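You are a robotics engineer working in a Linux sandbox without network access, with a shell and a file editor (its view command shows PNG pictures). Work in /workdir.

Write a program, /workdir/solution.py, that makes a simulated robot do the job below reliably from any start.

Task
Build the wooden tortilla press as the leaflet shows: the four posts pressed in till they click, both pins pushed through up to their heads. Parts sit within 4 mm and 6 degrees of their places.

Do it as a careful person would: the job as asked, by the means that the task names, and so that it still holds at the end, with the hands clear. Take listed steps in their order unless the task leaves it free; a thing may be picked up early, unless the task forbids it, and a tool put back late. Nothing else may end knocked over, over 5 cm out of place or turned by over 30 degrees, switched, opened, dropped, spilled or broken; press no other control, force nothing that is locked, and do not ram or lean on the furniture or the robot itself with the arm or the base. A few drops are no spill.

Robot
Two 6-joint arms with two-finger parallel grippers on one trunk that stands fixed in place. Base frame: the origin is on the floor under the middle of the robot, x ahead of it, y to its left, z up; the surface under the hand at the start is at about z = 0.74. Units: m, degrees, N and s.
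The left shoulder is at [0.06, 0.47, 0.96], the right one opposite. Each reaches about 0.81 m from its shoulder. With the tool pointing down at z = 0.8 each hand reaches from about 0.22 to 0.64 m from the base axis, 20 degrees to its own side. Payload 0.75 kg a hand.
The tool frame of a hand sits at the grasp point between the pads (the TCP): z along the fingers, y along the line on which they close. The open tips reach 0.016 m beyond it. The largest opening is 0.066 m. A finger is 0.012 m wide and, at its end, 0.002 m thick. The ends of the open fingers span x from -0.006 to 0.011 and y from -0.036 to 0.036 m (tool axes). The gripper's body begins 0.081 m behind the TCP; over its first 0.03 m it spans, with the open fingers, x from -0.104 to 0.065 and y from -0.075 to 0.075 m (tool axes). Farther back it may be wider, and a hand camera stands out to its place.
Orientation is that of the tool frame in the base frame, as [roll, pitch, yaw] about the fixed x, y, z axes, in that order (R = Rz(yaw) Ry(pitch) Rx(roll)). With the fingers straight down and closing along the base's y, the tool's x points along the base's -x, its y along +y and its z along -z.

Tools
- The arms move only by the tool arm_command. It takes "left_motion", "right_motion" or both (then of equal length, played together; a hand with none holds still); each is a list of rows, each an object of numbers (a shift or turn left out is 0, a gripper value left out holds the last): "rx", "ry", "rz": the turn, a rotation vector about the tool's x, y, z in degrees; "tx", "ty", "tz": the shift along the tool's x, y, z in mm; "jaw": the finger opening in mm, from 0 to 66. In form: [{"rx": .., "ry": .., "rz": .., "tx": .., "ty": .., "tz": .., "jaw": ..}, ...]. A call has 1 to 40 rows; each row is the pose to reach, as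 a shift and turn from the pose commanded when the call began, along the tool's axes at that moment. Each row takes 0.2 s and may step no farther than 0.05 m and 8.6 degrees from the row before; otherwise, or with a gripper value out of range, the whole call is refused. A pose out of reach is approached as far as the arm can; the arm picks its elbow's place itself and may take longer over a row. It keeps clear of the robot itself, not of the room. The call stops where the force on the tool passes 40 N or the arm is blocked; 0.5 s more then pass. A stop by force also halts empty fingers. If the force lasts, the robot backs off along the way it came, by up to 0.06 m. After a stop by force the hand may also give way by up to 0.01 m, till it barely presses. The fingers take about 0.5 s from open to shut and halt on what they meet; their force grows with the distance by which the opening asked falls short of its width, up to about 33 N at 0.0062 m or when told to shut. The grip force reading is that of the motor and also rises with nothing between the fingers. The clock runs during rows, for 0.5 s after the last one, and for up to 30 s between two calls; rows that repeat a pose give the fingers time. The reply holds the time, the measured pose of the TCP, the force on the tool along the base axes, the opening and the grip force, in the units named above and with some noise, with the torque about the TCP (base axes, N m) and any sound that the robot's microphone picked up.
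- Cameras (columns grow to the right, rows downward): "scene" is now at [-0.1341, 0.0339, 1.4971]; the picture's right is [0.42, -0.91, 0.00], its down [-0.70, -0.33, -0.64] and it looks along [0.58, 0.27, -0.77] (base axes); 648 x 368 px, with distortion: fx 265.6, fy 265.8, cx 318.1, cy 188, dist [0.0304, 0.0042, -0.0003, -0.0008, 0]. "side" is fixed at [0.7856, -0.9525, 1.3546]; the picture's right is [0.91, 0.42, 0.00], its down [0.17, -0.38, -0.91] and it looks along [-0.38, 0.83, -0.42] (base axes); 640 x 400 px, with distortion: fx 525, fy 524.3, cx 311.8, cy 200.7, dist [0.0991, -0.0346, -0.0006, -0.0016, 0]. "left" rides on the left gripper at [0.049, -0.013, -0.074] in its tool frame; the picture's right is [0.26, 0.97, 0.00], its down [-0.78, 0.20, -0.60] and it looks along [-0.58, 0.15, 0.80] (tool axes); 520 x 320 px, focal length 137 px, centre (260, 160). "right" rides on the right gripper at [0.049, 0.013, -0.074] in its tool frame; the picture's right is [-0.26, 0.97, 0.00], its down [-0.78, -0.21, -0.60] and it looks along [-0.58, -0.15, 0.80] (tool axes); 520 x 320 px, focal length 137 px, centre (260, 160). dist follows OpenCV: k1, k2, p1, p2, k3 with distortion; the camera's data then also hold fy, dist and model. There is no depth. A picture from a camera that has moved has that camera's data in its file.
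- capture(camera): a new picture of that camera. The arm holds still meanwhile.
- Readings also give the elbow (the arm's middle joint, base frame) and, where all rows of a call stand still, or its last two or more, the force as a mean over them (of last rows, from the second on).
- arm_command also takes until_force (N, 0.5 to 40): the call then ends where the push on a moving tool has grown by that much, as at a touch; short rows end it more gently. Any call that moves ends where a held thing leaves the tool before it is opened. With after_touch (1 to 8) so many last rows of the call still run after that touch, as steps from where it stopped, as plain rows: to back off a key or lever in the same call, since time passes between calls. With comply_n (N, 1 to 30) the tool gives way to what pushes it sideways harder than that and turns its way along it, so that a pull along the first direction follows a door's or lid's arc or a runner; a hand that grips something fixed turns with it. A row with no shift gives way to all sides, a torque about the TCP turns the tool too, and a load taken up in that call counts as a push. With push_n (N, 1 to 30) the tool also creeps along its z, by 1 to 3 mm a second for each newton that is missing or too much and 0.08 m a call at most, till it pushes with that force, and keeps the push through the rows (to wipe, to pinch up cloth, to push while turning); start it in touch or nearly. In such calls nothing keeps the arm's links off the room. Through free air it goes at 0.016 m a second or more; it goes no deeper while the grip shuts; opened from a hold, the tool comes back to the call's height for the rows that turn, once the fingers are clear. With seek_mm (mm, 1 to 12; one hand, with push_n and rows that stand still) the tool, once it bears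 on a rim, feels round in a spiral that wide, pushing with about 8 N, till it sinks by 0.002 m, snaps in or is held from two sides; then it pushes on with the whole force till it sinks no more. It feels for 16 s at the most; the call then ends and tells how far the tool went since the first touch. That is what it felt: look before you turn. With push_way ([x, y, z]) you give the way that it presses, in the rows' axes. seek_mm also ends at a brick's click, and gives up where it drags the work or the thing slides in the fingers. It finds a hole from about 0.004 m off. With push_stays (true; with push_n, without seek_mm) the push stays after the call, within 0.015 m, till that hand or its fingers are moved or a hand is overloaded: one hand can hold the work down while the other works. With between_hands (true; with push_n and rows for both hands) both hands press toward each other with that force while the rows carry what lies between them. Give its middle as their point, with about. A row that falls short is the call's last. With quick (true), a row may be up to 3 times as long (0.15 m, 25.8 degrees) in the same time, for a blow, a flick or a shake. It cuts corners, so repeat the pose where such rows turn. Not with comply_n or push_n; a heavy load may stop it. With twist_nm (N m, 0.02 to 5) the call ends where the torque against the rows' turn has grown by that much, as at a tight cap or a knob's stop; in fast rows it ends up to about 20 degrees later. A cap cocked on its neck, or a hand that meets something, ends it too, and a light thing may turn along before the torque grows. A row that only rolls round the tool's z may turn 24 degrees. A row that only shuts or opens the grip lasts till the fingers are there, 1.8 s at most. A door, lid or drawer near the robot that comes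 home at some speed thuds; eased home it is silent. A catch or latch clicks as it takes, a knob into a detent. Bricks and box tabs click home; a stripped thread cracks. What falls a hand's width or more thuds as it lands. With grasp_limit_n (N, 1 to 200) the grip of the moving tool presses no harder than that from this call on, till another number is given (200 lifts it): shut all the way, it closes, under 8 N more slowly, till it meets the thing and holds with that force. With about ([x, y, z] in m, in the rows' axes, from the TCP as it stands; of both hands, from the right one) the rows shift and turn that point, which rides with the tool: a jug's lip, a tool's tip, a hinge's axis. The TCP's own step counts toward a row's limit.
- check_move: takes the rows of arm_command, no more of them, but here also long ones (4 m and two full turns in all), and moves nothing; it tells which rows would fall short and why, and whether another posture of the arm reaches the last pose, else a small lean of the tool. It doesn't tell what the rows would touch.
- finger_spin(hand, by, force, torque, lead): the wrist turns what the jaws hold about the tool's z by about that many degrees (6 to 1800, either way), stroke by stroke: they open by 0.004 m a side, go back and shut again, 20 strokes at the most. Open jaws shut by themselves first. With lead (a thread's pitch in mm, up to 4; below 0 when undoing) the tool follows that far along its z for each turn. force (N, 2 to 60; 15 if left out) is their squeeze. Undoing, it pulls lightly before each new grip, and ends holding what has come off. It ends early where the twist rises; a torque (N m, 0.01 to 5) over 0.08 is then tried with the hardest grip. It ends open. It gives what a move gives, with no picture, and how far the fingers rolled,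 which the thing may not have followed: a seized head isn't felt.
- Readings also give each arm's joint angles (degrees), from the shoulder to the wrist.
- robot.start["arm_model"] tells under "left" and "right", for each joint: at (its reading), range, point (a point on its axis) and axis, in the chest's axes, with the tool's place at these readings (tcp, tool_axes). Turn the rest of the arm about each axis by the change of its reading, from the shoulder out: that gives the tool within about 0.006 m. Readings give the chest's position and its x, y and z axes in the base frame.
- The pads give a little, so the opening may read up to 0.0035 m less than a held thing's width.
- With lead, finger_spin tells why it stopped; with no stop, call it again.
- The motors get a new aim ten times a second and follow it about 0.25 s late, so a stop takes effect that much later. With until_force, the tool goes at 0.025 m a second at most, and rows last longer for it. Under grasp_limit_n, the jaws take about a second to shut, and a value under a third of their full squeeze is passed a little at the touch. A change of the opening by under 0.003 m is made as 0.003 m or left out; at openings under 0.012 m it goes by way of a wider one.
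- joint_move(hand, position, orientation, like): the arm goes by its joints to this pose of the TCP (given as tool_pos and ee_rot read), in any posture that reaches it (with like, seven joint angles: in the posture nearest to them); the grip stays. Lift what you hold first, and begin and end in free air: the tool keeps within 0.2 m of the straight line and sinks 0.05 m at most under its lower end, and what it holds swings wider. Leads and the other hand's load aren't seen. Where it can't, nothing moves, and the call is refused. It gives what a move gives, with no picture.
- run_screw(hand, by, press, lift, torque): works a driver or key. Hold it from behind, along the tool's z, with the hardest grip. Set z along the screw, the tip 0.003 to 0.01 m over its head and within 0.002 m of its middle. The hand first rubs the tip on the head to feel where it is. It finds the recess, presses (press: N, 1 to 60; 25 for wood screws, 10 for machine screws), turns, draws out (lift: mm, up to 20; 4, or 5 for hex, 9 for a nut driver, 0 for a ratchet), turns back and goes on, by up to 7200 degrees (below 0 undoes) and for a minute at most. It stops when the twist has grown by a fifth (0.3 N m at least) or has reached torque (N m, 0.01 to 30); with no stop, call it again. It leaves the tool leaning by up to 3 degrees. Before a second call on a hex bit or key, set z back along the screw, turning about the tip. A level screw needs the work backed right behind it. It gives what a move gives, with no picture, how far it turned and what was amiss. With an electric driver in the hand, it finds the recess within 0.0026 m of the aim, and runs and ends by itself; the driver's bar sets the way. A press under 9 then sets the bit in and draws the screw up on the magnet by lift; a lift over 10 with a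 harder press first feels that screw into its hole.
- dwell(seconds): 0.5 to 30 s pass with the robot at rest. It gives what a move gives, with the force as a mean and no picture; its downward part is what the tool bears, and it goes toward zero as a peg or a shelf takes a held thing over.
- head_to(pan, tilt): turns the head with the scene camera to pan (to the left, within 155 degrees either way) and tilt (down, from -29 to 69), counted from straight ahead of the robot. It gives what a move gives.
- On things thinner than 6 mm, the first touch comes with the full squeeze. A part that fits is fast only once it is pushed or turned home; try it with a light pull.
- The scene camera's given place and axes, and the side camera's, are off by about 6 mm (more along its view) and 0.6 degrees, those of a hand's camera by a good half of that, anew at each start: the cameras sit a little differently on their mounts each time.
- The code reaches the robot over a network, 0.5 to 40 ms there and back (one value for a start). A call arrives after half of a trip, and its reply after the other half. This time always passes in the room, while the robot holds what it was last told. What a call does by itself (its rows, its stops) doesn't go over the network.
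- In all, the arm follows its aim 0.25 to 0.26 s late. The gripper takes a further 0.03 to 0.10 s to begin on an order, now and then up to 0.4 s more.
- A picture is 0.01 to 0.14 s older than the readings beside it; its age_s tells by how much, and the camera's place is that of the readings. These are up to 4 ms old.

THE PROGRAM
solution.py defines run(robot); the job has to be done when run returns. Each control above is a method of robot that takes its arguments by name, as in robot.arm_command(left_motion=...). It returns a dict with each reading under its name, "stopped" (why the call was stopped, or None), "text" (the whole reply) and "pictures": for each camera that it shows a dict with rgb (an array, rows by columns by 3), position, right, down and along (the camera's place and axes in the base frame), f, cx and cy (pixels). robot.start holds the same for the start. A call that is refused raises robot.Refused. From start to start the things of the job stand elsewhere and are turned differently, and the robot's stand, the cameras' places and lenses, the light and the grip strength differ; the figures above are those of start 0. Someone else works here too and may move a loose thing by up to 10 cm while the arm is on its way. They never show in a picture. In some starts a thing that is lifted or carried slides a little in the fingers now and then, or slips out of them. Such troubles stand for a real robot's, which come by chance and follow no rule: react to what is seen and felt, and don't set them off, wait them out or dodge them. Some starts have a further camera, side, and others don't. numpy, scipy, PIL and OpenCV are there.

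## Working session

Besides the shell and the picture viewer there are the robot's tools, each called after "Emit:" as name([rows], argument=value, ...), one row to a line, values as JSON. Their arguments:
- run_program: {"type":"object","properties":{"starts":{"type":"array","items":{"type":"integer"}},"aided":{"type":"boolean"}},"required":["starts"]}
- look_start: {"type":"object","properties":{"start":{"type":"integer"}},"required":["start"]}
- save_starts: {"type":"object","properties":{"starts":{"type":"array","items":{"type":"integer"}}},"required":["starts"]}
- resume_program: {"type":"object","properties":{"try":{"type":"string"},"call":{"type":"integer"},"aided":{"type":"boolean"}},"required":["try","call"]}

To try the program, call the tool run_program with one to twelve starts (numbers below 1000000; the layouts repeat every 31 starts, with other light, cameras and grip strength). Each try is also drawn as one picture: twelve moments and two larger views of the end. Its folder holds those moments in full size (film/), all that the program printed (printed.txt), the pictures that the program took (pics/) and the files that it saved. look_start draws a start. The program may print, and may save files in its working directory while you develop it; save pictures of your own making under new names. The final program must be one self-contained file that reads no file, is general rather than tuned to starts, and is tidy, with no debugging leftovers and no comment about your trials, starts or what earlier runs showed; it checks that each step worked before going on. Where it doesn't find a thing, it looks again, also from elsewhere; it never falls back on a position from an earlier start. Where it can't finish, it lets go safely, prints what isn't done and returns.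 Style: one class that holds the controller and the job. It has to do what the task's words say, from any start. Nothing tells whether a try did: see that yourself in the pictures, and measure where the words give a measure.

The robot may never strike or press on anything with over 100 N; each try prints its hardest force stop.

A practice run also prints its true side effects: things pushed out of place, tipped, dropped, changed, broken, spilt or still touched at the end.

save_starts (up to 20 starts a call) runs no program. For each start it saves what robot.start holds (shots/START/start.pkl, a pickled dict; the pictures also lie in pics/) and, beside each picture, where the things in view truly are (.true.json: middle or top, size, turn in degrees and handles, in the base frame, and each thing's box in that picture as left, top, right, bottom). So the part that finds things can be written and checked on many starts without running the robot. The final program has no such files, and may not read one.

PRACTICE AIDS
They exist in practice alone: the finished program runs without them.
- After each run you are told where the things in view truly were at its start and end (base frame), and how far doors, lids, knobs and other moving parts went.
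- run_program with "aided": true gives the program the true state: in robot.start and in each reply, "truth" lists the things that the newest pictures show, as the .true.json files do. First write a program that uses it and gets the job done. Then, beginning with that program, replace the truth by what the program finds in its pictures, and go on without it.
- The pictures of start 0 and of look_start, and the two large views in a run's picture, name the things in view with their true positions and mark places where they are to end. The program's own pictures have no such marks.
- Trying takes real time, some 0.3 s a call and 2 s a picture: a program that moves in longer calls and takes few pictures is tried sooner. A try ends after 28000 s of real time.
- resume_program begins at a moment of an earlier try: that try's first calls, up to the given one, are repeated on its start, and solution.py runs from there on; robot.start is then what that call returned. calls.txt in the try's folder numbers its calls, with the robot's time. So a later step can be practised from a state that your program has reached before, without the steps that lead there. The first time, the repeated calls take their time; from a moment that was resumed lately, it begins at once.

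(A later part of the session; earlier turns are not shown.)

```bash
cd /workdir && cat src/a_geom.py src/b_shapes.py src/bb_steps.py
```

```text
"""Builds the wooden tortilla press with two arms.

One Kalman filter holds the poses of all things and the errors of the arms and cameras. It is fed by fitting the
edges of solid models to the pictures. Grasps, handovers and paths are searched for on that estimate.
Lengths are in metres and angles in degrees, except in the shapes, which are drawn in millimetres.
"""
from types import SimpleNamespace as Record

import cv2
import numpy as np
from scipy.linalg import block_diag
from scipy.spatial import ConvexHull
from scipy.spatial.transform import Rotation

MM = 0.001
TABLE = 0.74
X, Y, Z = np.eye(3)
norm = np.linalg.norm


# ---------------------------------------------------------------- poses

def shift(*offset):
    """The pose(s) that only shift, given as x, y, z or as an array of vectors."""
    offset = np.asarray(offset if len(offset) == 3 else offset[0], float)
    pose = np.tile(np.eye(4), offset.shape[:-1] + (1, 1))
    pose[..., :3, 3] = offset
    return pose


def turn(axis, degrees):
    """The pose(s) that only turn about a unit axis."""
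    angle = np.radians(degrees)[..., None, None]
    cross = np.zeros((4, 4))
    cross[:3, :3] = np.cross(np.eye(3), axis)
    return np.eye(4) + np.sin(angle) * cross + (1 - np.cos(angle)) * (cross @ cross)


def frame(y_axis, z_axis, origin=(0, 0, 0)):
    pose = shift(origin)
    pose[:3, :3] = np.c_[np.cross(y_axis, z_axis), y_axis, z_axis]
    return pose


def inverse(pose):
    result = pose.copy()
    result[..., :3, :3] = np.swapaxes(pose[..., :3, :3], -1, -2)
    result[..., :3, 3:] = -result[..., :3, :3] @ pose[..., :3, 3:]
    return result


def apply(pose, points):
    return points @ np.swapaxes(pose[..., :3, :3], -1, -2) + pose[..., None, :3, 3]


def from_twist(twist):
    """A pose from a shift and a rotation vector in radians."""
    pose = shift(twist[:3])
    pose[:3, :3] = cv2.Rodrigues(np.array(twist[3:], float))[0]
    return pose


def to_twist(pose):
    return np.r_[pose[:3, 3], Rotation.from_matrix(pose[:3, :3]).as_rotvec()]


def adjoint(pose):
    rotation = pose[:3, :3]
    return np.block([[rotation, np.cross(np.eye(3), pose[:3, 3]) @ rotation], [np.zeros((3, 3)), rotation]])


def spread(millimetres, degrees):
    """The covariance of a twist with these standard deviations."""
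    return np.diag(np.r_[np.ones(3) * millimetres * MM, np.ones(3) * np.radians(degrees)] ** 2)


def unit(vector):
    return vector / (norm(vector, axis=-1, keepdims=True) + 1e-12)


def angle_between(a, b):
    return np.degrees(np.arccos(np.clip((a * b).sum(-1), -1, 1)))


# ---------------------------------------------------------------- the arms

SHOULDERS = {"left": np.array([0.06, 0.47, 0.96]), "right": np.array([0.06, -0.47, 0.96])}
UPPER_ARM, ELBOW_SET, FOREARM, HAND = 0.30585, 11.227, 0.3, 0.1998
JOINT_AXES = (Z, Y, Y, Z, Y, Z)
LINKS = (shift(0, 0, 0), shift(0, 0, 0), shift(UPPER_ARM * turn(Y, ELBOW_SET)[:3, 2]), shift(0, 0, 0),
         shift(0, 0, FOREARM), shift(0, 0, 0))
JOINT_RANGE = np.array([[-175, -104, 2, -175, -105, -175], [175, 70, 178, 175, 126, 175.0]])


def chain(side, joints):
    """The frames of the six joints and of the tool."""
    frames, pose = [], shift(SHOULDERS[side])
    for i, (link, axis) in enumerate(zip(LINKS, JOINT_AXES)):
        pose = pose @ link @ turn(axis, joints[..., i])
        frames.append(pose)
    return frames + [pose @ shift(0, 0, HAND)]


def gravity_torques(frames, payload):
    """The torque of the arm's weight and of a payload about each joint."""
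    places = [frames[2][:3, 3], frames[4][:3, 3], (frames[4][:3, 3] + frames[6][:3, 3]) / 2, frames[6][:3, 3]]
    weights = 9.81 * np.array([1.0, 0.7, 0.7, payload])
    return np.array([frames[i][:3, :3] @ JOINT_AXES[i] @ np.cross(weights @ (places - frames[i][:3, 3]) if i < 2 else
                                                                  weights[1:] @ (places[1:] - frames[i][:3, 3]), -Z)
                     for i in range(6)])


def hand_camera_mount(side):
    way = 1 if side == "left" else -1
    pose = shift(0.0487, -0.0128 * way, -0.0742)
    pose[:3, :3] = Rotation.from_matrix([[0.2561 * way, -0.7752, -0.5774], [0.9666, 0.2049 * way, 0.1538 * way],
                                         [-0.0009 * way, -0.5975, 0.8018]]).as_matrix()
    return pose


def postures(side, tool):
    """The joint angles that reach the tool pose(s), for both ways to bend the wrist; NaN out of reach."""
    wrist = tool[..., :3, 3] - HAND * tool[..., :3, 2] - SHOULDERS[side]
    waist = np.degrees(np.arctan2(wrist[..., 1], wrist[..., 0]))
    cosine = ((wrist ** 2).sum(-1) - UPPER_ARM ** 2 - FOREARM ** 2) / (2 * UPPER_ARM * FOREARM)
    bend = np.arccos(np.where(np.abs(cosine) < 1, cosine, np.nan))
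    lean = (np.arctan2(norm(wrist[..., :2], axis=-1), wrist[..., 2])
            - np.arctan2(FOREARM * np.sin(bend), UPPER_ARM + FOREARM * cosine))
    shoulder, elbow = np.degrees(lean) - ELBOW_SET, np.degrees(bend) + ELBOW_SET
    rest = turn(Y, -shoulder - elbow) @ turn(Z, -waist) @ tool
    pitch = np.degrees(np.arccos(np.clip(rest[..., 2, 2], -1, 1)))
    return np.stack([np.stack([waist, shoulder, elbow,
                               np.degrees(np.arctan2(way * rest[..., 1, 2], way * rest[..., 0, 2])), way * pitch,
                               np.degrees(np.arctan2(way * rest[..., 2, 1], -way * rest[..., 2, 0]))], -1)
                     for way in (1, -1)], -2)


def strain(joints):
    """How awkward a posture is: grows near the joints' stops and near straight joints, infinite beyond."""
    room = np.minimum(joints - JOINT_RANGE[0], JOINT_RANGE[1] - joints)
    room = np.concatenate([(room - [3, 1.5, 3, 5, 4, 5]) / [10, 5, 10, 20, 12, 15],
                           (joints[..., 2:3] - ELBOW_SET - 13) / 22, (np.abs(joints[..., 4:5]) - 10) / 20], -1)
    cost = (2 * np.clip(1 - room, 0, 1) ** 2).sum(-1) + (joints[..., 3] / 110) ** 2 + 0.3 * (joints[..., 4] < 0)
    return np.where((room > 0).all(-1), cost, np.inf)


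# ---------------------------------------------------------------- shapes

COLOURS = dict(table=(205, 165, 115), brown=(180, 108, 70), green=(70, 170, 70), red=(235, 65, 65),
               yellow=(250, 215, 60), pine=(245, 215, 155), beech=(225, 188, 122), hole=(45, 25, 18),
               pine_hole=(110, 75, 40), green_hole=(18, 45, 16), red_hole=(70, 14, 12),
               black=(45, 42, 45), steel=(215, 215, 215), robot=(35, 33, 35),
               green_dot=(90, 200, 90), red_dot=(240, 90, 90), paper=(235, 235, 235))


def box(x0, x1, y0, y1, z0, z1):
    return [(x, y, z) for x in (x0, x1) for y in (y0, y1) for z in (z0, z1)]


def arc(u, v, radius, start=0, end=360, pieces=16):
    angles = np.radians(np.linspace(start, end, pieces + 1))
    return list(zip(u + radius * np.cos(angles), v + radius * np.sin(angles)))


def along_y(profile, *ys):
    return [(x, y, z) for x, z in profile for y in ys]


def make_solid(corners, colour):
    """A convex solid with its planes and with samples of its edges: place, way, both normals, length."""
    corners = np.unique(np.round(np.array(corners, float) * MM, 7), axis=0)
    hull = ConvexHull(corners)
    planes = hull.equations[np.unique(np.round(hull.equations, 4), axis=0, return_index=True)[1]]
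    samples = []
    for i, face in enumerate(hull.simplices):
        for k, j in enumerate(hull.neighbors[i]):
            normals = hull.equations[[i, j], :3]
            a, b = corners[np.delete(face, k)]
            length = norm(b - a)
            if j > i and normals[0] @ normals[1] < 0.9995 and length > 1.2 * MM:
                count = int(np.clip(round(length / (1.5 * MM)), 1, 100))
                samples += [np.r_[a + (b - a) * (n + 0.5) / count, (b - a) / length, normals.ravel(), length / count]
                            for n in range(count)]
    return Record(corners=corners, planes=planes, colour=COLOURS[colour], edges=np.array(samples))


def make_model(*parts, creases=True):
    """What a camera sees of a thing: a set of coloured convex solids, with or without the edges within a colour."""
    solids = [make_solid(*part) for part in parts]
    most = max(len(solid.planes) for solid in solids)
    corners = np.vstack([solid.corners for solid in solids])
    middle = (corners.min(0) + corners.max(0)) / 2
    return Record(planes=np.array([solid.planes[np.arange(most) % len(solid.planes)] for solid in solids]),
                  colours=np.array([solid.colour for solid in solids], float),
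                  edges=np.vstack([solid.edges for solid in solids]),
                  owner=np.concatenate([[i] * len(solid.edges) for i, solid in enumerate(solids)]),
                  corners=corners, middle=middle, radius=norm(corners - middle, axis=1).max(), creases=creases)


def make_blocks(*bounds):
    """What a thing takes up: boxes, each as its pose and half sizes."""
    return [(shift(np.reshape(b, (3, 2)).mean(1) * MM), np.diff(np.reshape(b, (3, 2))).ravel() * MM / 2)
            for b in bounds]


def skin(blocks, step):
    """Points on the faces of boxes."""
    points = []
    for pose, half in blocks:
        grid = np.stack(np.meshgrid(*[np.linspace(-1, 1, int(np.ceil(2 * h / step)) + 1) for h in half]), -1)
        grid = grid.reshape(-1, 3)
        points.append(apply(pose, grid[np.abs(grid).max(1) == 1] * half))
    return np.vstack(points)


def placed(pose, blocks):
    return [(pose @ own, half) for own, half in blocks]


def distances(points, blocks, limit=0.03):
    """Each point's distance from the nearest box, negative inside, and at most the limit."""
    flat = points.reshape(-1, 3).astype(np.float32)
    result = np.full(len(flat), limit, np.float32)
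    if len(flat):
        columns = np.ascontiguousarray(flat.T)
        low, high = columns.min(1), columns.max(1)
        for pose, half in blocks:
            middle, extent = pose[:3, 3], np.abs(pose[:3, :3]) @ half + limit
            if (middle + extent > low).all() and (middle - extent < high).all():
                near = np.flatnonzero(np.logical_and.reduce(
                    [np.abs(columns[i] - np.float32(middle[i])) < extent[i] for i in range(3)]))
                beyond = np.abs(pose[:3, :3].T @ (columns[:, near] - middle[:, None])) - half[:, None]
                gap = norm(np.maximum(beyond, 0), axis=0) + np.minimum(beyond.max(0), 0)
                result[near] = np.minimum(result[near], gap)
    return result.reshape(points.shape[:-1])


PAD = np.array([(x, 0, z) for z in range(-7, 16, 2) for x in range(-5, 14, 2)
                if -1 - 0.18 * (16 - z) <= x <= 9 + 0.22 * (16 - z)]) * MM
TIP = np.array([4, 0, 16]) * MM


def make_grips(axis, width, face, points, angles=range(0, 360, 15)):
    """Tool poses that close along the axis at these points of a face, each with its width and its weakness."""
    low, high = (np.reshape(face, (3, 2)) * MM).T
    grips = []
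    for point in np.array(points) * MM:
        for angle in angles:
            approach = turn(axis, angle)[:3, :3] @ (-Y if axis[2] else -Z)
            for depth in (4 * MM, 10 * MM):
                for way in (1, -1):
                    pose = frame(way * axis, approach, point + depth * approach) @ shift(-TIP)
                    pad = apply(pose, PAD)
                    area = ((pad >= low) & (pad <= high)).all(1).sum() * 4
                    if area >= 48:
                        grips.append((pose, width * MM, 90 / area))
    return grips


def make_shape(parts, bounds, grips=(), symmetry=(Z, 1), lead=(0, 0, 0), centre=(0, 0, 0), mass=0.0):
    """A kind of thing. Its lead is the point that has to find its place; its centre is that of its mass."""
    blocks = make_blocks(*bounds)
    shape = Record(model=make_model(*parts), blocks=blocks, mass=mass,
                   symmetries=turn(symmetry[0], np.arange(symmetry[1]) * 360 / symmetry[1]),
                   lead=np.array(lead) * MM, centre=np.array(centre) * MM)
    if grips:
        shape.skin = skin(blocks, 14 * MM)
        poses, widths, weakness = map(np.array, zip(*grips))
        leverage = norm(apply(poses, PAD).mean(1) - shape.centre, axis=1) * mass * 250
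        shape.grips = (shape.symmetries[:, None] @ poses).reshape(-1, 4, 4)
        shape.widths, shape.weakness = (np.tile(a, symmetry[1]) for a in (widths, weakness + leverage))
    return shape


def make_post(hole, tenon, colour, holds):
    def profile(radius):
        return arc(0, hole, radius, 0, 180, 8) + [(-radius, 0), (radius, 0)]

    points = [(0, 0, z) for z in holds]
    return make_shape(
        [(along_y(profile(15), -6.3, 6.3) + along_y(profile(14), -7.3, 7.3), colour),
         (box(-tenon, tenon, -4.2, 4.2, -16, 0.5), "pine"),
         (along_y(arc(0, hole, 4.3, pieces=12), -7.33, 7.33), colour + "_hole")],
        [(-15, 15, -7.3, 7.3, 0, hole + 8), (-10, 10, -7.3, 7.3, hole, hole + 15), (-tenon, tenon, -4.2, 4.2, -16, 0)],
        make_grips(X, 30, (-1, 1, -6.5, 6.5, 0, hole + 2), points)
        + make_grips(Y, 14.6, (-14, 14, -1, 1, 0, hole + 12), points + [(0, 0, hole + 2)]),
        (Z, 2), lead=(0, 0, -16), centre=(0, 0, hole / 2 + 3), mass=0.0004 * hole)


HINGE, POST_Y, POST_HALF = 101.7, 23.5, 7.3
LOW_HOLE, HIGH_HOLE, RIB_TOP = 31, 80, 46
SHAPES = {
    "base": make_shape(
        [(box(-130, 130, -85, 85, -22, 0), "brown")]
        + [(box(x - half, x + half, y - 4.6, y + 4.6, -1, 0.03), "hole")
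           for x, half in ((-HINGE, 7.25), (HINGE, 10.6)) for y in (-POST_Y, POST_Y)]
        + [([(u, v, z) for u, v in arc(x, y, 9) for z in (-1, 0.03)], colour)
           for x, colour in ((-HINGE, "green_dot"), (HINGE, "red_dot")) for y in (-60, 60)],
        [(-130, 130, -85, 85, -22, 0)]),
    "plate": make_shape(
        [(box(-85, 85, -85, 85, 0, 15.5), "brown"),
         (along_y(arc(-HINGE, LOW_HOLE, 14.7, 90, 270, 8) + [(78, 15), (78, 45.7)], -15, 15), "brown"),
         (box(-15.2, 15.2, -5.1, 5.1, 45, 45.73), "hole"),
         (along_y(arc(-HINGE, LOW_HOLE, 4.3, pieces=12), -15.03, 15.03), "hole")],
        [(-85, 85, -85, 85, 0, 16), (-117, 78, -15, 15, 16, RIB_TOP)],
        make_grips(Y, 30, (-100, 76, -1, 1, 16, RIB_TOP), [(x, 0, 31) for x in (-15, -6, 3)], range(-45, 46, 15)),
        lead=(-HINGE, 0, LOW_HOLE), centre=(-6, 0, 15), mass=0.4),
    "short post": make_post(LOW_HOLE, 7.1, "green", (7, 16, 24)),
    "tall post": make_post(HIGH_HOLE, 10.6, "red", (9, 25, 42, 58, 72)),
    "block": make_shape(
        [(box(-30, 30, -14, 14, 1, 21) + box(-29, 29, -15, 15, 1, 21) + box(-29, 29, -14, 14, 0, 22), "yellow"),
         (box(-14.5, 14.5, -4.5, 4.5, -12, 0.5), "pine")],
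        [(-30, 30, -15, 15, 0, 22), (-14.5, 14.5, -4.5, 4.5, -12, 0)],
        make_grips(Y, 30, (-29, 29, -1, 1, 1, 21), [(x, 0, 12) for x in (-20, -10, 0, 10, 20)])
        + make_grips(Z, 22, (-29, 29, -14, 14, 10, 12), [(x, 0, 11) for x in (-25, 25)]),
        (Z, 2), lead=(0, 0, -12), centre=(0, 0, 10), mass=0.03),
    "lever": make_shape(
        [(along_y(arc(0, 0, 12, -90, 90, 8) + [(-161, 12), (-161, -12)], -15, 15), "beech"),
         ([(x, u, v) for x, r in ((-160, 8.6), (-215, 11.8), (-226, 11), (-232, 7), (-234, 3))
           for u, v in arc(0, 0, r)], "beech"),
         (along_y(arc(0, 0, 4.3, pieces=12), -15.03, 15.03), "pine_hole")],
        [(-161, 12, -15, 15, -12, 12), (-234, -161, -12, 12, -12, 12)],
        make_grips(Y, 30, (-160, 5, -1, 1, -11, 11), [(-x, 0, 0) for x in range(30, 151, 20)], range(-60, 61, 15))
        + make_grips(Z, 24, (-160, 5, -14, 14, -1, 1), [(-x, 0, 0) for x in (50, 100, 150)], range(-45, 46, 15)),
        (X, 2), centre=(-98, 0, 0), mass=0.1),
    "pin": make_shape(
        [(along_y(arc(0, 0, 9.25), -16, 0), "black"),
         (along_y(arc(0, 0, 3.9), -1, 69) + along_y(arc(0, 0, 1), 77, 78), "steel")],
        [(-8.5, 8.5, -16, 0, -8.5, 8.5), (-3.7, 3.7, 0, 78, -3.7, 3.7)],
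        make_grips(X, 18.5, (-1, 1, -16, 0, -4, 4), [(0, -8, 0)], range(-60, 61, 15))
        + make_grips(X, 7.8, (-1, 1, 0, 69, -3, 3), [(0, y, 0) for y in (14, 27, 36, 45, 58)], range(-45, 46, 15)),
        (Y, 24), lead=(0, 78, 0), centre=(0, 27, 0), mass=0.035),
    "board": make_shape(
        [(box(-110, 110, -60, 60, -20, 0), "pine")]
        + [(box(x - half, x + half, y - 5.3, y + 5.3, -1, 0.03), "pine_hole")
           for x, y, half in ((-75, -30, 7.6), (0, -30, 7.6), (70, -30, 15.7), (-40, 35, 11.1), (40, 35, 11.1))],
        [(-110, 110, -60, 60, -20, 0)]),
    "rest": make_shape(
        [(box(-70, 70, -35, 35, 0, 5), "beech")] + [(box(-60, 60, y - 4.8, y + 4.8, 4, 18), "beech") for y in (-20, 25)],
        [(-70, 70, -35, 35, 0, 5)] + [(-60, 60, y - 4.8, y + 4.8, 0, 25) for y in (-20, 25)]),
    "leaflet": make_shape(
        [([(x, y, z) for x in (-210, 210) for y, z in ((-96, 0), (-94, 0), (50, 265), (52, 264))], "paper")],
        [(-210, 210, -96 + 0.54 * z, 96, 0, z + 30) for z in range(0, 265, 30)]),
}

PLATFORM = (-250, 170, -650, 650, 783, 833)
PLATFORM_MODEL, PLATFORM_BLOCKS = make_model((box(*PLATFORM), "robot")), make_blocks(PLATFORM)

# A finger's sections as z, least x, greatest x and thickness; the gripper's body; both in the tool's frame.
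FINGER = ((15.85, -1.05, 8.9, 0.15), (-15, -6.6, 15.8, 11.7))
FINGER_ROOM = ((16, -2, 10, 2), (0, -6, 12.5, 8), (-15, -12, 16, 14), (-30, -20, 21, 21), (-50, -28, 32, 24),
               (-78, -21, 25, 22))
BODY = ((-33, 25, -75, 75, -105, -77), (25, 62, -20, 20, -92, -72), (-104, -30, -24, 24, -130, -90),
        (-35, 35, -35, 35, -230, -105))


def finger_corners(sections, way):
    return [(x, way * y, z) for z, x0, x1, thick in sections for x in (x0, x1) for y in (0, thick)]


def finger_skin():
    heights = np.r_[16:-8:-3, -8:-79:-7]
    sections = [np.interp(-heights, *(np.array(FINGER_ROOM)[:, [0, i]] * [-1, 1]).T) for i in (1, 2, 3)]
    return np.array([(x, y, z) for z, x0, x1, thick in zip(heights, *sections)
                     for x in np.linspace(x0, x1, 4) for y in (0, thick)]) * MM


FINGERTIP_MODELS = [make_model((finger_corners(FINGER, way), "robot"), creases=False) for way in (1, -1)]
KNUCKLE_MODELS = [make_model((finger_corners(((-14, -7.5, 16, 12), (-34, -13, 26, 22), (-44, -17, 32, 24),
                                              (-54, -21, 32, 24), (-78, -21, 25, 24)), way), "robot"))
                  for way in (1, -1)]
BODY_MODEL = make_model(*[(box(*bounds), "robot") for bounds in BODY])
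LIMB_BOUNDS = (-30, 30, -35, 35, -30, 330)
LIMB_MODEL, LIMB_BLOCKS = make_model((box(*LIMB_BOUNDS), "robot")), make_blocks(LIMB_BOUNDS)
BODY_BLOCKS = make_blocks(*BODY)
FINGER_BLOCKS = [make_blocks(*[(lower[1], lower[2], *sorted((0, way * lower[3])), lower[0], upper[0])
                               for upper, lower in zip(FINGER_ROOM, FINGER_ROOM[1:])]) for way in (1, -1)]
FINGER_SKIN, BODY_SKIN = finger_skin(), skin(BODY_BLOCKS, 30 * MM)
SKIN_MARGIN = np.clip(-0.08 * np.r_[FINGER_SKIN[:, 2], FINGER_SKIN[:, 2], BODY_SKIN[:, 2]] - 0.002, 0, 0.01)


def gripper_skin(opening):
    """Points on the gripper for the given opening(s)."""
    finger = FINGER_SKIN + np.multiply.outer(opening, Y / 2)[..., None, :]
    return np.concatenate([finger, finger * [1, -1, 1], np.broadcast_to(BODY_SKIN, finger.shape[:-2] + BODY_SKIN.shape)], -2)


def gripper_blocks(opening):
    return (BODY_BLOCKS + placed(shift(0, opening / 2, 0), FINGER_BLOCKS[0])
            + placed(shift(0, -opening / 2, 0), FINGER_BLOCKS[1]))


def make_step(name, kind, place, way, hover, tilt, sight, short=0):
    """A part's place on the base and the way it goes in, from how far off; how well a tilted hand does for it and
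    how much it matters to see its lead; and by how much it is first left short of its place."""
    place = shift(np.array(place) * MM)
    return Record(name=name, kind=kind, place=place, entered=shift(-way * short * MM) @ place, way=way,
                  hover=hover * MM, tilt=tilt, sight=sight)


STEPS = (
    [make_step(f"{colour} post {n + 1}", kind, (x, y, 0), -Z, 45, 25, 1.5)
     for colour, kind, x in (("green", "short post", -HINGE), ("red", "tall post", HINGE))
     for n, y in enumerate((-POST_Y, POST_Y))]
    + [make_step("top plate", "plate", (0, 0, 0), -Z, 110, 40, 0),
       make_step("pin of the plate", "pin", (-HINGE, -POST_Y - POST_HALF, LOW_HOLE), Y, 45, 45, 2, 52),
       make_step("pressure block", "block", (0, 0, RIB_TOP), -Z, 45, 35, 1),
       make_step("lever", "lever", (HINGE, 0, HIGH_HOLE), -Z, 55, 40, 0),
       make_step("pin of the lever", "pin", (HINGE, -POST_Y - POST_HALF, HIGH_HOLE), Y, 45, 45, 2, 52)])
```

```bash
cd /workdir && cat src/c_vision.py src/d_sense.py
```

```text
# ---------------------------------------------------------------- pictures

def stated_pose(picture):
    pose = shift(picture["position"])
    pose[:3, :3] = Rotation.from_matrix(np.c_[picture["right"], picture["down"], picture["along"]]).as_matrix()
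    return pose


def project(picture, points):
    """Pixels of points that are given in the camera's frame."""
    x, y = points[..., 0] / points[..., 2], points[..., 1] / points[..., 2]
    if "dist" in picture:
        k1, k2, p1, p2, k3 = picture["dist"]
        r = np.minimum(x * x + y * y, 3)
        grow = 1 + r * (k1 + r * (k2 + r * k3))
        x, y = x * grow + 2 * p1 * x * y + p2 * (r + 2 * x * x), y * grow + p1 * (r + 2 * y * y) + 2 * p2 * x * y
    return np.stack([picture["f"] * x + picture["cx"], picture.get("fy", picture["f"]) * y + picture["cy"]], -1) - 0.5


def in_frame(picture, pixels, border=3):
    return ((pixels > border) & (pixels < np.array(picture["rgb"].shape[1::-1]) - 1 - border)).all(-1)


def cast(scene, eye, rays):
    """What each ray meets first among the scene's (model, pose) pairs and the table."""
    count = len(rays)
    hit = Record(depth=np.where(rays[:, 2] < -1e-3, (TABLE - eye[2]) / np.minimum(rays[:, 2], -1e-3), 9.0) + 0.006,
                 thing=np.full(count, -1), solid=np.zeros(count, int), normal=np.tile(Z, (count, 1)),
                 colour=np.tile(np.array(COLOURS["table"], float), (count, 1)))
    for k, (model, pose) in enumerate(scene):
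        origin, ways = (eye - pose[:3, 3]) @ pose[:3, :3], rays @ pose[:3, :3]
        middle = model.middle - origin
        near = np.flatnonzero(middle @ middle - np.maximum(ways @ middle, 0) ** 2 < model.radius ** 2)
        if not len(near):
            continue
        slope = (ways[near] @ model.planes[..., :3].reshape(-1, 3).T).reshape(len(near), *model.planes.shape[:2])
        slope[np.abs(slope) < 1e-9] = 1e-9
        reach = -(model.planes[..., :3] @ origin + model.planes[..., 3]) / slope
        entries = np.where(slope < 0, reach, -9)
        face, entry = entries.argmax(2), entries.max(2)
        entry[(entry > np.where(slope > 0, reach, 9).min(2)) | (entry < 0)] = 99
        rows = np.flatnonzero(entry.min(1) < hit.depth[near])
        solid, near = entry[rows].argmin(1), near[rows]
        hit.depth[near], hit.thing[near], hit.solid[near] = entry[rows, solid], k, solid
        hit.normal[near] = model.planes[solid, face[rows, solid], :3] @ pose[:3, :3].T
        hit.colour[near] = model.colours[solid]
    return hit


def features(colours):
    """Brightness and two hues, scaled so that a change of light moves them little."""
    level = colours.sum(-1) / 3 + 15
    return np.stack([0.35 * np.log(level), (colours[..., 0] - colours[..., 1]) / level,
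                     (colours[..., 1] - colours[..., 2]) / level], -1)


def outline(picture, camera, scene, k, gap=2.0):
    """Samples of the edges of the scene's k-th thing that should show, about gap pixels apart."""
    model, pose = scene[k]
    edges, relative = model.edges, inverse(camera) @ pose
    sight = edges[:, :3] - inverse(relative)[:3, 3]
    front = [(sight * edges[:, i:i + 3]).sum(1) < 0 for i in (6, 9)]
    sharp = (edges[:, 6:9] * edges[:, 9:12]).sum(1) < 0.6
    points = apply(relative, edges[:, :3])
    index = np.flatnonzero(((front[0] != front[1]) | (front[0] & sharp)) & (points[:, 2] > 0.01))
    points = points[index]
    pixels = project(picture, points)
    steps = project(picture, points + edges[index, 3:6] @ relative[:3, :3].T * edges[index, 12:]) - pixels
    run = np.cumsum(np.minimum(norm(steps, axis=1), gap)) // gap
    keep = in_frame(picture, pixels) & (np.diff(run, prepend=0) > 0)
    index, points, pixels, steps = index[keep], points[keep], pixels[keep], unit(steps[keep])
    normals = np.c_[-steps[:, 1], steps[:, 0]]
    distance, aside = norm(points, axis=1), np.c_[normals, np.zeros(len(index))] * 0.8 / picture["f"]
    rays = unit(np.vstack([points / points[:, 2:] + way * aside for way in (-1, 1)])) @ camera[:3, :3].T
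    hit = Record(**{name: value.reshape(2, len(index), *value.shape[1:])
                    for name, value in vars(cast(scene, camera[:3, 3], rays)).items()})
    slack = 0.002 + 3 * distance / picture["f"]
    own = (hit.thing == k) & (hit.solid == model.owner[index]) & (np.abs(hit.depth - distance) < 2 * slack)
    differs = (hit.colour[0] != hit.colour[1]).any(1) | (model.creases & (hit.normal.prod(0).sum(1) < 0.7))
    good = own.any(0) & differs & (own | (hit.depth > distance - 0.6 * slack)).all(0)
    lit = hit.colour * (0.55 + 0.45 * np.clip(hit.normal[..., 2:], 0, 1))
    pull = picture["f"] / points[:, 2:] * np.c_[normals, -(normals * points[:, :2]).sum(1) / points[:, 2]]
    pull = pull @ relative[:3, :3]
    return Record(pixels=pixels[good], normals=normals[good], sides=lit[:, good], index=index[good],
                  jacobian=np.c_[pull, np.cross(edges[index, :3], pull)][good])


def responses(picture, edges, reach):
    """How much each place on each edge's normal, in half pixels, looks like that edge; and the colours there."""
    offsets = np.arange(-reach - 1, reach + 1.01, 0.5)
    image = picture.setdefault("float", picture["rgb"].astype(np.float32))
    colours = 0
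    for aside in (-1, 0, 1):
        centres = edges.pixels + aside * edges.normals[:, ::-1] * [1, -1]
        grid = (centres[:, None] + edges.normals[:, None] * offsets[:, None]).astype(np.float32)
        colours = colours + cv2.remap(image, grid, None, cv2.INTER_LINEAR, borderMode=cv2.BORDER_REPLICATE) / 3
    seen = features(colours)
    step, expected = seen[:, 4:] - seen[:, :-4], features(edges.sides[1]) - features(edges.sides[0])
    scale = np.c_[np.full(len(expected), 0.2), np.repeat(0.1 + 0.22 * norm(expected[:, 1:], axis=1)[:, None], 2, 1)]
    actual, wanted = step / scale[:, None], (expected / scale)[:, None]
    part = np.clip((actual * wanted).sum(2) / ((wanted ** 2).sum(2) + 1e-6), 0.5, 1.4)
    likeness = np.exp(-0.5 * ((actual - part[..., None] * wanted) ** 2).sum(2))
    return offsets[2:-2], norm(step, axis=2) * likeness, colours


def match(picture, edges, reach):
    """The offset in pixels and the strength of the best edge near each sample."""
    offsets, response, colours = responses(picture, edges, reach)
    rows = np.arange(len(response))
    peak = (response >= np.roll(response, 1, 1)) & (response > np.roll(response, -1, 1))
    peak[:, [0, -1]] = False
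    best = (np.sqrt(response) * peak * np.exp(-0.5 * (offsets / reach) ** 2)).argmax(1)
    slope = np.einsum("nsc,nc->ns", colours[:, 3:-1] - colours[:, 1:-3], colours[rows, best + 4] - colours[rows, best])
    window = np.clip(best[:, None] + np.arange(-3, 4), 0, len(offsets) - 1)
    weight = np.maximum(slope[rows[:, None], window], 0)
    weight = np.maximum(weight - 0.3 * weight.max(1, keepdims=True), 0) + 1e-9
    return (weight * offsets[window]).sum(1) / weight.sum(1), response[rows, best] * peak[rows, best]


def root(covariance):
    values, vectors = np.linalg.eigh(covariance)
    return vectors * np.sqrt(np.maximum(values, 1e-14))


def search(picture, edges, covariance):
    """The twist within the covariance that lays the samples best on edges, by a random search that narrows."""
    factor = root(covariance)
    thin = slice(None, None, len(edges.pixels) // 200 + 1)
    edges = Record(pixels=edges.pixels[thin], normals=edges.normals[thin], sides=edges.sides[:, thin],
                   jacobian=edges.jacobian[thin])
    moves = (edges.jacobian @ factor).astype(np.float32)
    scatter = np.percentile(norm(moves, axis=1), 80)
    if scatter < 0.7:
        return np.zeros(6)
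    reach = int(np.clip(3.5 * scatter, 4, 40))
    response = np.minimum(responses(picture, edges, reach)[1], 0.15).astype(np.float32)
    response[:, [0, -1]] = 0
    random = np.random.default_rng(0)
    trials = random.normal(size=(int(np.clip(400 * scatter, 400, 4000)), 6))
    first = np.arange(len(moves)) * response.shape[1]
    for blur, scale in ((0.6, 0.5), (0.45, 0.3), (0.3, 0.15), (0.15, 0.08), (0, 0)):
        soft = cv2.GaussianBlur(response, (0, 1), max(1.0, blur * min(scatter, 12))).ravel()
        places = np.clip(2 * (trials.astype(np.float32) @ moves.T + reach) + 0.5, 0, 4 * reach).astype(int)
        score = soft[first + places].sum(1) - 0.03 * (trials ** 2).sum(1)
        best = trials[np.argsort(-score)[:20]]
        trials = np.vstack([best, np.repeat(best, 40, 0)
                            + scale * random.normal(size=(800, 6)) * random.random((800, 1))])
    return factor @ best[0]


def fit(picture, camera, scene, k, covariance, fewest=10):
    """Fits the scene's k-th thing to the picture. Gives the twist of the thing, its information matrix and how
    many of its edges were met; None where too little of it shows."""
    model, pose = scene[k]
    factor = root(covariance)

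    def sample(twist):
        return outline(picture, camera,
                       scene[:k] + [(model, pose @ from_twist(twist))] + scene[k + 1:], k)

    edges = sample(np.zeros(6))
    if len(edges.pixels) < fewest:
        return None
    twist = search(picture, edges, covariance)
    for reach in (3, 2, 1.5) if twist.any() else (2,):
        edges = sample(twist) if twist.any() else edges
        if len(edges.pixels) < fewest:
            return None
        offsets, strength = match(picture, edges, reach)
        trust, start = np.clip(strength / 0.15, 0, 1) ** 2 * (strength > 0.025), twist
        for _ in range(6):
            misses = offsets - edges.jacobian @ (twist - start)
            weight = trust / (1 + (misses / (0.3 * reach)) ** 2) ** 2 / 0.6 ** 2
            information = edges.jacobian.T @ (edges.jacobian * weight[:, None])
            evidence = edges.jacobian.T @ (weight * offsets) + information @ start
            twist = factor @ np.linalg.solve(factor.T @ information @ factor + np.eye(6), factor.T @ evidence)
    slack = np.clip(0.4 * MM * norm(edges.jacobian[:, :3], axis=1), 0.8, 1.3)
    met = np.clip((strength - 0.015) / 0.05, 0, 1) * (np.abs(offsets - edges.jacobian @ (twist - start)) < slack)
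    plain = np.clip(norm(features(edges.sides[1]) - features(edges.sides[0]), axis=1) / 0.4, 0.25, 1)
    return Record(relative=inverse(camera) @ pose @ from_twist(twist), twist=twist, information=information,
                  slope=evidence - information @ twist, count=len(met), share=met @ plain / plain.sum(), edges=edges)


# ---------------------------------------------------------------- the controller and the job

# An arm's errors: joint offsets, give per N m, a part that changes from posture to posture, the shoulder's shift.
OFFSETS, GIVE, LOCAL, STAND = slice(0, 6), slice(6, 12), slice(12, 18), slice(18, 21)
LOCAL_ERROR = np.array([0.05, 0.05, 0.07, 0.12, 0.12, 0.15])
ARM_ERROR = np.r_[[1.5, 1.5, 2, 3, 3, 3], [1e-4, 0.12, 0.25, 0.8, 0.8, 1e-4], LOCAL_ERROR, [4 * MM] * 3]
MODEL_ERROR = spread(0.25, 0.2)
GOOD_SHARE = 0.45


class Setback(Exception):
    """Something did not go as planned; the step is worth another try."""


class PressBuilder:
    def __init__(self, robot):
        self.robot = robot
        self.covariance = np.zeros((0, 0))
        self.bodies, self.things, self.arms, self.cameras = [], [], {}, {}
        for side in SHOULDERS:
            self.arms[side] = Record(
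                side=side, errors=np.zeros(len(ARM_ERROR)), states=self.add_states(np.diag(ARM_ERROR ** 2)),
                joints=None, aim=None, held=None, way=np.zeros(6), lag=np.array([0, -0.6, -0.3, 0, 0, 0.0]),
                play=np.array([0.3, 0.45, 0.35, 0.12, 0.15, 0.35]))
            self.cameras[side] = self.add_body(self.arms[side], hand_camera_mount(side), spread((2, 2, 4), 0.35))
        for name in ("scene", "side"):
            if name in robot.start["pictures"]:
                stand = Record(parent=None, pose=np.eye(4), states=None)
                self.cameras[name] = self.add_body(stand, np.eye(4), spread((6, 6, 11), 0.6))
        self.note(robot.start)

    # ------------------------------------------------------------ the estimate

    def add_states(self, covariance):
        first = len(self.covariance)
        self.covariance = block_diag(self.covariance, covariance)
        return np.arange(first, len(self.covariance))

    def add_body(self, parent, pose, covariance, **more):
        self.bodies.append(Record(parent=parent, pose=pose, states=self.add_states(covariance), **more))
        return self.bodies[-1]

    def other(self, arm):
        return self.arms["left" if arm.side == "right" else "right"]

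    def error_basis(self, arm, joints):
        """How the joints' true angles depend on the arm's errors."""
        torques = gravity_torques(chain(arm.side, joints), arm.held.shape.mass if arm.held else 0)
        return np.c_[np.eye(6), np.diag(torques), np.eye(6), np.zeros((6, 3))]

    def arm_frames(self, arm):
        frames = chain(arm.side, arm.joints + arm.basis @ arm.errors)
        return shift(arm.errors[STAND]) @ np.array(frames)

    def pose(self, body):
        """Where an arm's tool, a camera or a thing is in the room."""
        if body is None:
            return np.eye(4)
        return self.arm_frames(body)[-1] if hasattr(body, "joints") else self.pose(body.parent) @ body.pose

    def jacobian(self, body):
        """How the body's twist depends on the filter's states."""
        result = np.zeros((6, len(self.covariance)))
        if hasattr(body, "joints"):
            frames = self.arm_frames(body)
            back = inverse(frames[-1])
            axes = np.array([adjoint(back @ joint)[:, 3:] @ axis for joint, axis in zip(frames, JOINT_AXES)])
            result[:, body.states] = np.radians(axes.T) @ body.basis
            result[:3, body.states[STAND]] = back[:3, :3]
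        elif body is not None:
            result = adjoint(inverse(body.pose)) @ self.jacobian(body.parent)
            if body.states is not None:
                result[:, body.states] += np.eye(6)
        return result

    def relative(self, body, reference):
        """The body's pose as seen from the reference, and the jacobian of its twist."""
        pose = inverse(self.pose(reference)) @ self.pose(body)
        return pose, self.jacobian(body) - adjoint(inverse(pose)) @ self.jacobian(reference)

    def doubt(self, body, reference):
        jacobian = self.relative(body, reference)[1]
        return jacobian @ self.covariance @ jacobian.T

    def measure(self, body, reference, pose, information, slope=np.zeros(6), floor=MODEL_ERROR):
        """Takes in a measured pose of the body as seen from the reference."""
        soften = np.linalg.inv(np.eye(6) + information @ floor)
        information, slope = soften @ information, soften @ slope
        done = np.zeros(len(self.covariance))
        for _ in range(3):
            present, jacobian = self.relative(body, reference)
            miss = to_twist(inverse(present) @ pose) + jacobian @ done
            cross = self.covariance @ jacobian.T
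            gain = cross @ np.linalg.inv(np.eye(6) + information @ jacobian @ cross)
            change = gain @ (information @ miss + slope) - done
            done += change
            for arm in self.arms.values():
                arm.errors += change[arm.states]
            for each in self.bodies:
                each.pose = each.pose @ from_twist(change[each.states])
            if norm(jacobian @ change) < 0.01:
                break
        self.covariance -= gain @ information @ cross.T
        self.covariance = (self.covariance + self.covariance.T) / 2

    def loosen(self, body, covariance):
        self.covariance[np.ix_(body.states, body.states)] += covariance

    def put(self, body, parent, pose, covariance):
        """Forgets what was known of the body and sets it anew."""
        body.parent, body.pose = parent, pose
        self.covariance[body.states] = self.covariance[:, body.states] = 0
        self.loosen(body, covariance)

    def attach(self, body, parent):
        """From now on the body moves with this parent."""
        pose, jacobian = self.relative(body, parent)
        cross = jacobian @ self.covariance
        self.covariance[body.states], self.covariance[:, body.states] = cross, cross.T
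        self.covariance[np.ix_(body.states, body.states)] = cross @ jacobian.T
        body.parent, body.pose = parent, pose

    def note(self, reply):
        """Takes in the readings of a reply."""
        for side, arm in self.arms.items():
            tool = shift(reply[side + "_tool_pos"])
            tool[:3, :3] = Rotation.from_euler("xyz", reply[side + "_ee_rot"], degrees=True).as_matrix()
            sense = -1 if side == "left" else 1
            coarse = np.delete(reply[side + "_joint angles"], 2) * [sense, 1, 1, sense, 1, sense]
            joints = min(postures(side, tool), key=lambda each: np.abs(each - coarse).max())
            joints = joints if np.abs(joints - coarse).max() < 1 else coarse
            if arm.joints is not None and np.abs(joints - arm.joints).max() > 0.1:
                keep = 0.9 * np.exp(-np.abs(joints - arm.joints).max() / 20)
                local = arm.states[LOCAL]
                arm.errors[LOCAL] *= keep
                self.covariance[local] *= keep
                self.covariance[:, local] *= keep
                self.covariance[local, local] += (1 - keep ** 2) * LOCAL_ERROR ** 2
            arm.joints, arm.basis = joints, self.error_basis(arm, joints)
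            arm.opening, arm.force = reply[side + "_gripper_width"], np.array(reply[side + "_wrist_force"])
        return reply

    # ------------------------------------------------------------ looking

    def known(self):
        return [thing for thing in self.things if thing.found]

    def robot_scene(self):
        scene = [(PLATFORM_MODEL, np.eye(4))]
        for arm in self.arms.values():
            frames = self.arm_frames(arm)
            fingers = [frames[-1] @ shift(0, way * arm.opening / 2, 0) for way in (1, -1)]
            scene += [(LIMB_MODEL, frames[1] @ turn(Y, ELBOW_SET)), (LIMB_MODEL, frames[3]), (BODY_MODEL, frames[-1]),
                      *zip(FINGERTIP_MODELS, fingers), *zip(KNUCKLE_MODELS, fingers)]
        return scene

    def scene(self, first):
        """All that may show in a picture, beginning with the given thing."""
        things = [first] + [thing for thing in self.known() if thing is not first]
        return [(thing.shape.model, self.pose(thing)) for thing in things] + self.robot_scene()

    def photograph(self, name):
        picture = dict(self.robot.capture(camera=name)["pictures"][name], camera=self.cameras[name])
        if name not in self.arms:
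            picture["camera"].parent.pose = stated_pose(picture)
        return picture

    def look(self, name, *focus):
        """Takes a picture and learns from it. Tells whether the things in focus were all found in it."""
        return self.study(self.photograph(name), focus)

    def study(self, picture, focus=()):
        camera, robot = picture["camera"], self.robot_scene()
        things = self.known()
        scene = [(thing.shape.model, self.pose(thing)) for thing in things] + robot
        outlines = [outline(picture, self.pose(camera), scene, k) for k in range(len(things))]
        order = sorted(range(len(things)), key=lambda k: (things[k].missed > 0, -len(outlines[k].pixels)))
        standing = [k for k in order if not hasattr(things[k].parent, "joints") and len(outlines[k].pixels) >= 10]
        guess = self.guess_camera(picture, [(things[k], outlines[k]) for k in standing]) if standing else None
        for thing in self.things:
            thing.seen = False
        for k in order:
            thing = things[k]
            if len(outlines[k].pixels) >= 10 or any(thing is each for each in focus):
                carried = hasattr(thing.parent, "joints")
                self.sight(picture, thing, any(thing is each for each in focus), None if carried else guess)
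                guess = None if thing.seen and not carried and len(outlines[k].pixels) > 60 else guess
        return all(thing.seen for thing in focus)

    def guess_camera(self, picture, sighted):
        """Where a camera of doubtful pose is, judged by all that stands in its view; None if it is known well."""
        pose, doubt = self.pose(picture["camera"]), self.doubt(picture["camera"], sighted[0][0])
        edges = Record(pixels=np.vstack([each.pixels for _, each in sighted]),
                       normals=np.vstack([each.normals for _, each in sighted]),
                       sides=np.hstack([each.sides for _, each in sighted]),
                       jacobian=np.vstack([-each.jacobian @ adjoint(inverse(self.pose(thing)) @ pose)
                                           for thing, each in sighted]))
        if np.median(norm(edges.jacobian @ root(doubt), axis=1)) < 2.5:
            return None
        return pose @ from_twist(search(picture, edges, doubt))

    def sight(self, picture, thing, in_focus, guess=None):
        """Fits one thing to the picture. A thing in focus is also sought farther off, for it may have moved."""
        camera, scene = picture["camera"], self.scene(thing)
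        self.loosen(thing, spread(0.03, 0.02))
        pose, doubt = self.pose(camera), self.doubt(thing, camera)
        if guess is not None:
            lever = adjoint(inverse(scene[0][1]) @ guess)
            pose, doubt = guess, self.doubt(thing, None) + lever @ spread(3, 0.7) @ lever.T
        result = fit(picture, pose, scene, 0, 2 * doubt)
        if in_focus:
            freedom = self.freedom(thing)
            wider = fit(picture, pose, scene, 0, 2 * doubt + freedom)
            if wider and wider.share > GOOD_SHARE and (
                    not result or wider.share > result.share + 0.05 + 2 / wider.count):
                self.loosen(thing, freedom)
                result = wider
        if result and result.share > GOOD_SHARE + 2 / result.count:
            self.measure(thing, camera, result.relative, result.information, result.slope)
            thing.seen, thing.missed = True, 0
        elif result and result.count > 40 and result.share < 0.35:
            thing.missed += 1
        return result

    def freedom(self, thing, millimetres=7, degrees=8):
        """The covariance of a slide: between the fingers for a held thing, else level."""
        if hasattr(thing.parent, "joints"):
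            axes = inverse(thing.pose) @ shift(0, 0, 0.006) @ turn(X, 90)
        else:
            axes = inverse(self.pose(thing)) @ shift(apply(self.pose(thing), thing.shape.model.middle[None])[0])
        return adjoint(axes) @ spread((millimetres, millimetres, 0.3), (0.5, 0.5, degrees)) @ adjoint(axes).T

    def calibrate_mount(self, picture, arm):
        """Finds how a hand's camera sits on its mount from the fingertips in its picture."""
        camera = picture["camera"]
        for model, way in zip(FINGERTIP_MODELS, (1, -1)):
            finger = Record(parent=arm, pose=shift(0, way * arm.opening / 2, 0), states=None)
            scene = [(model, self.pose(finger))] + [each for each in self.robot_scene() if each[0] is not model]
            result = fit(picture, self.pose(camera), scene, 0, 2 * self.doubt(finger, camera))
            if result and result.share > 0.7:
                self.measure(finger, camera, result.relative, result.information, result.slope, spread(0.15, 0.7))
```

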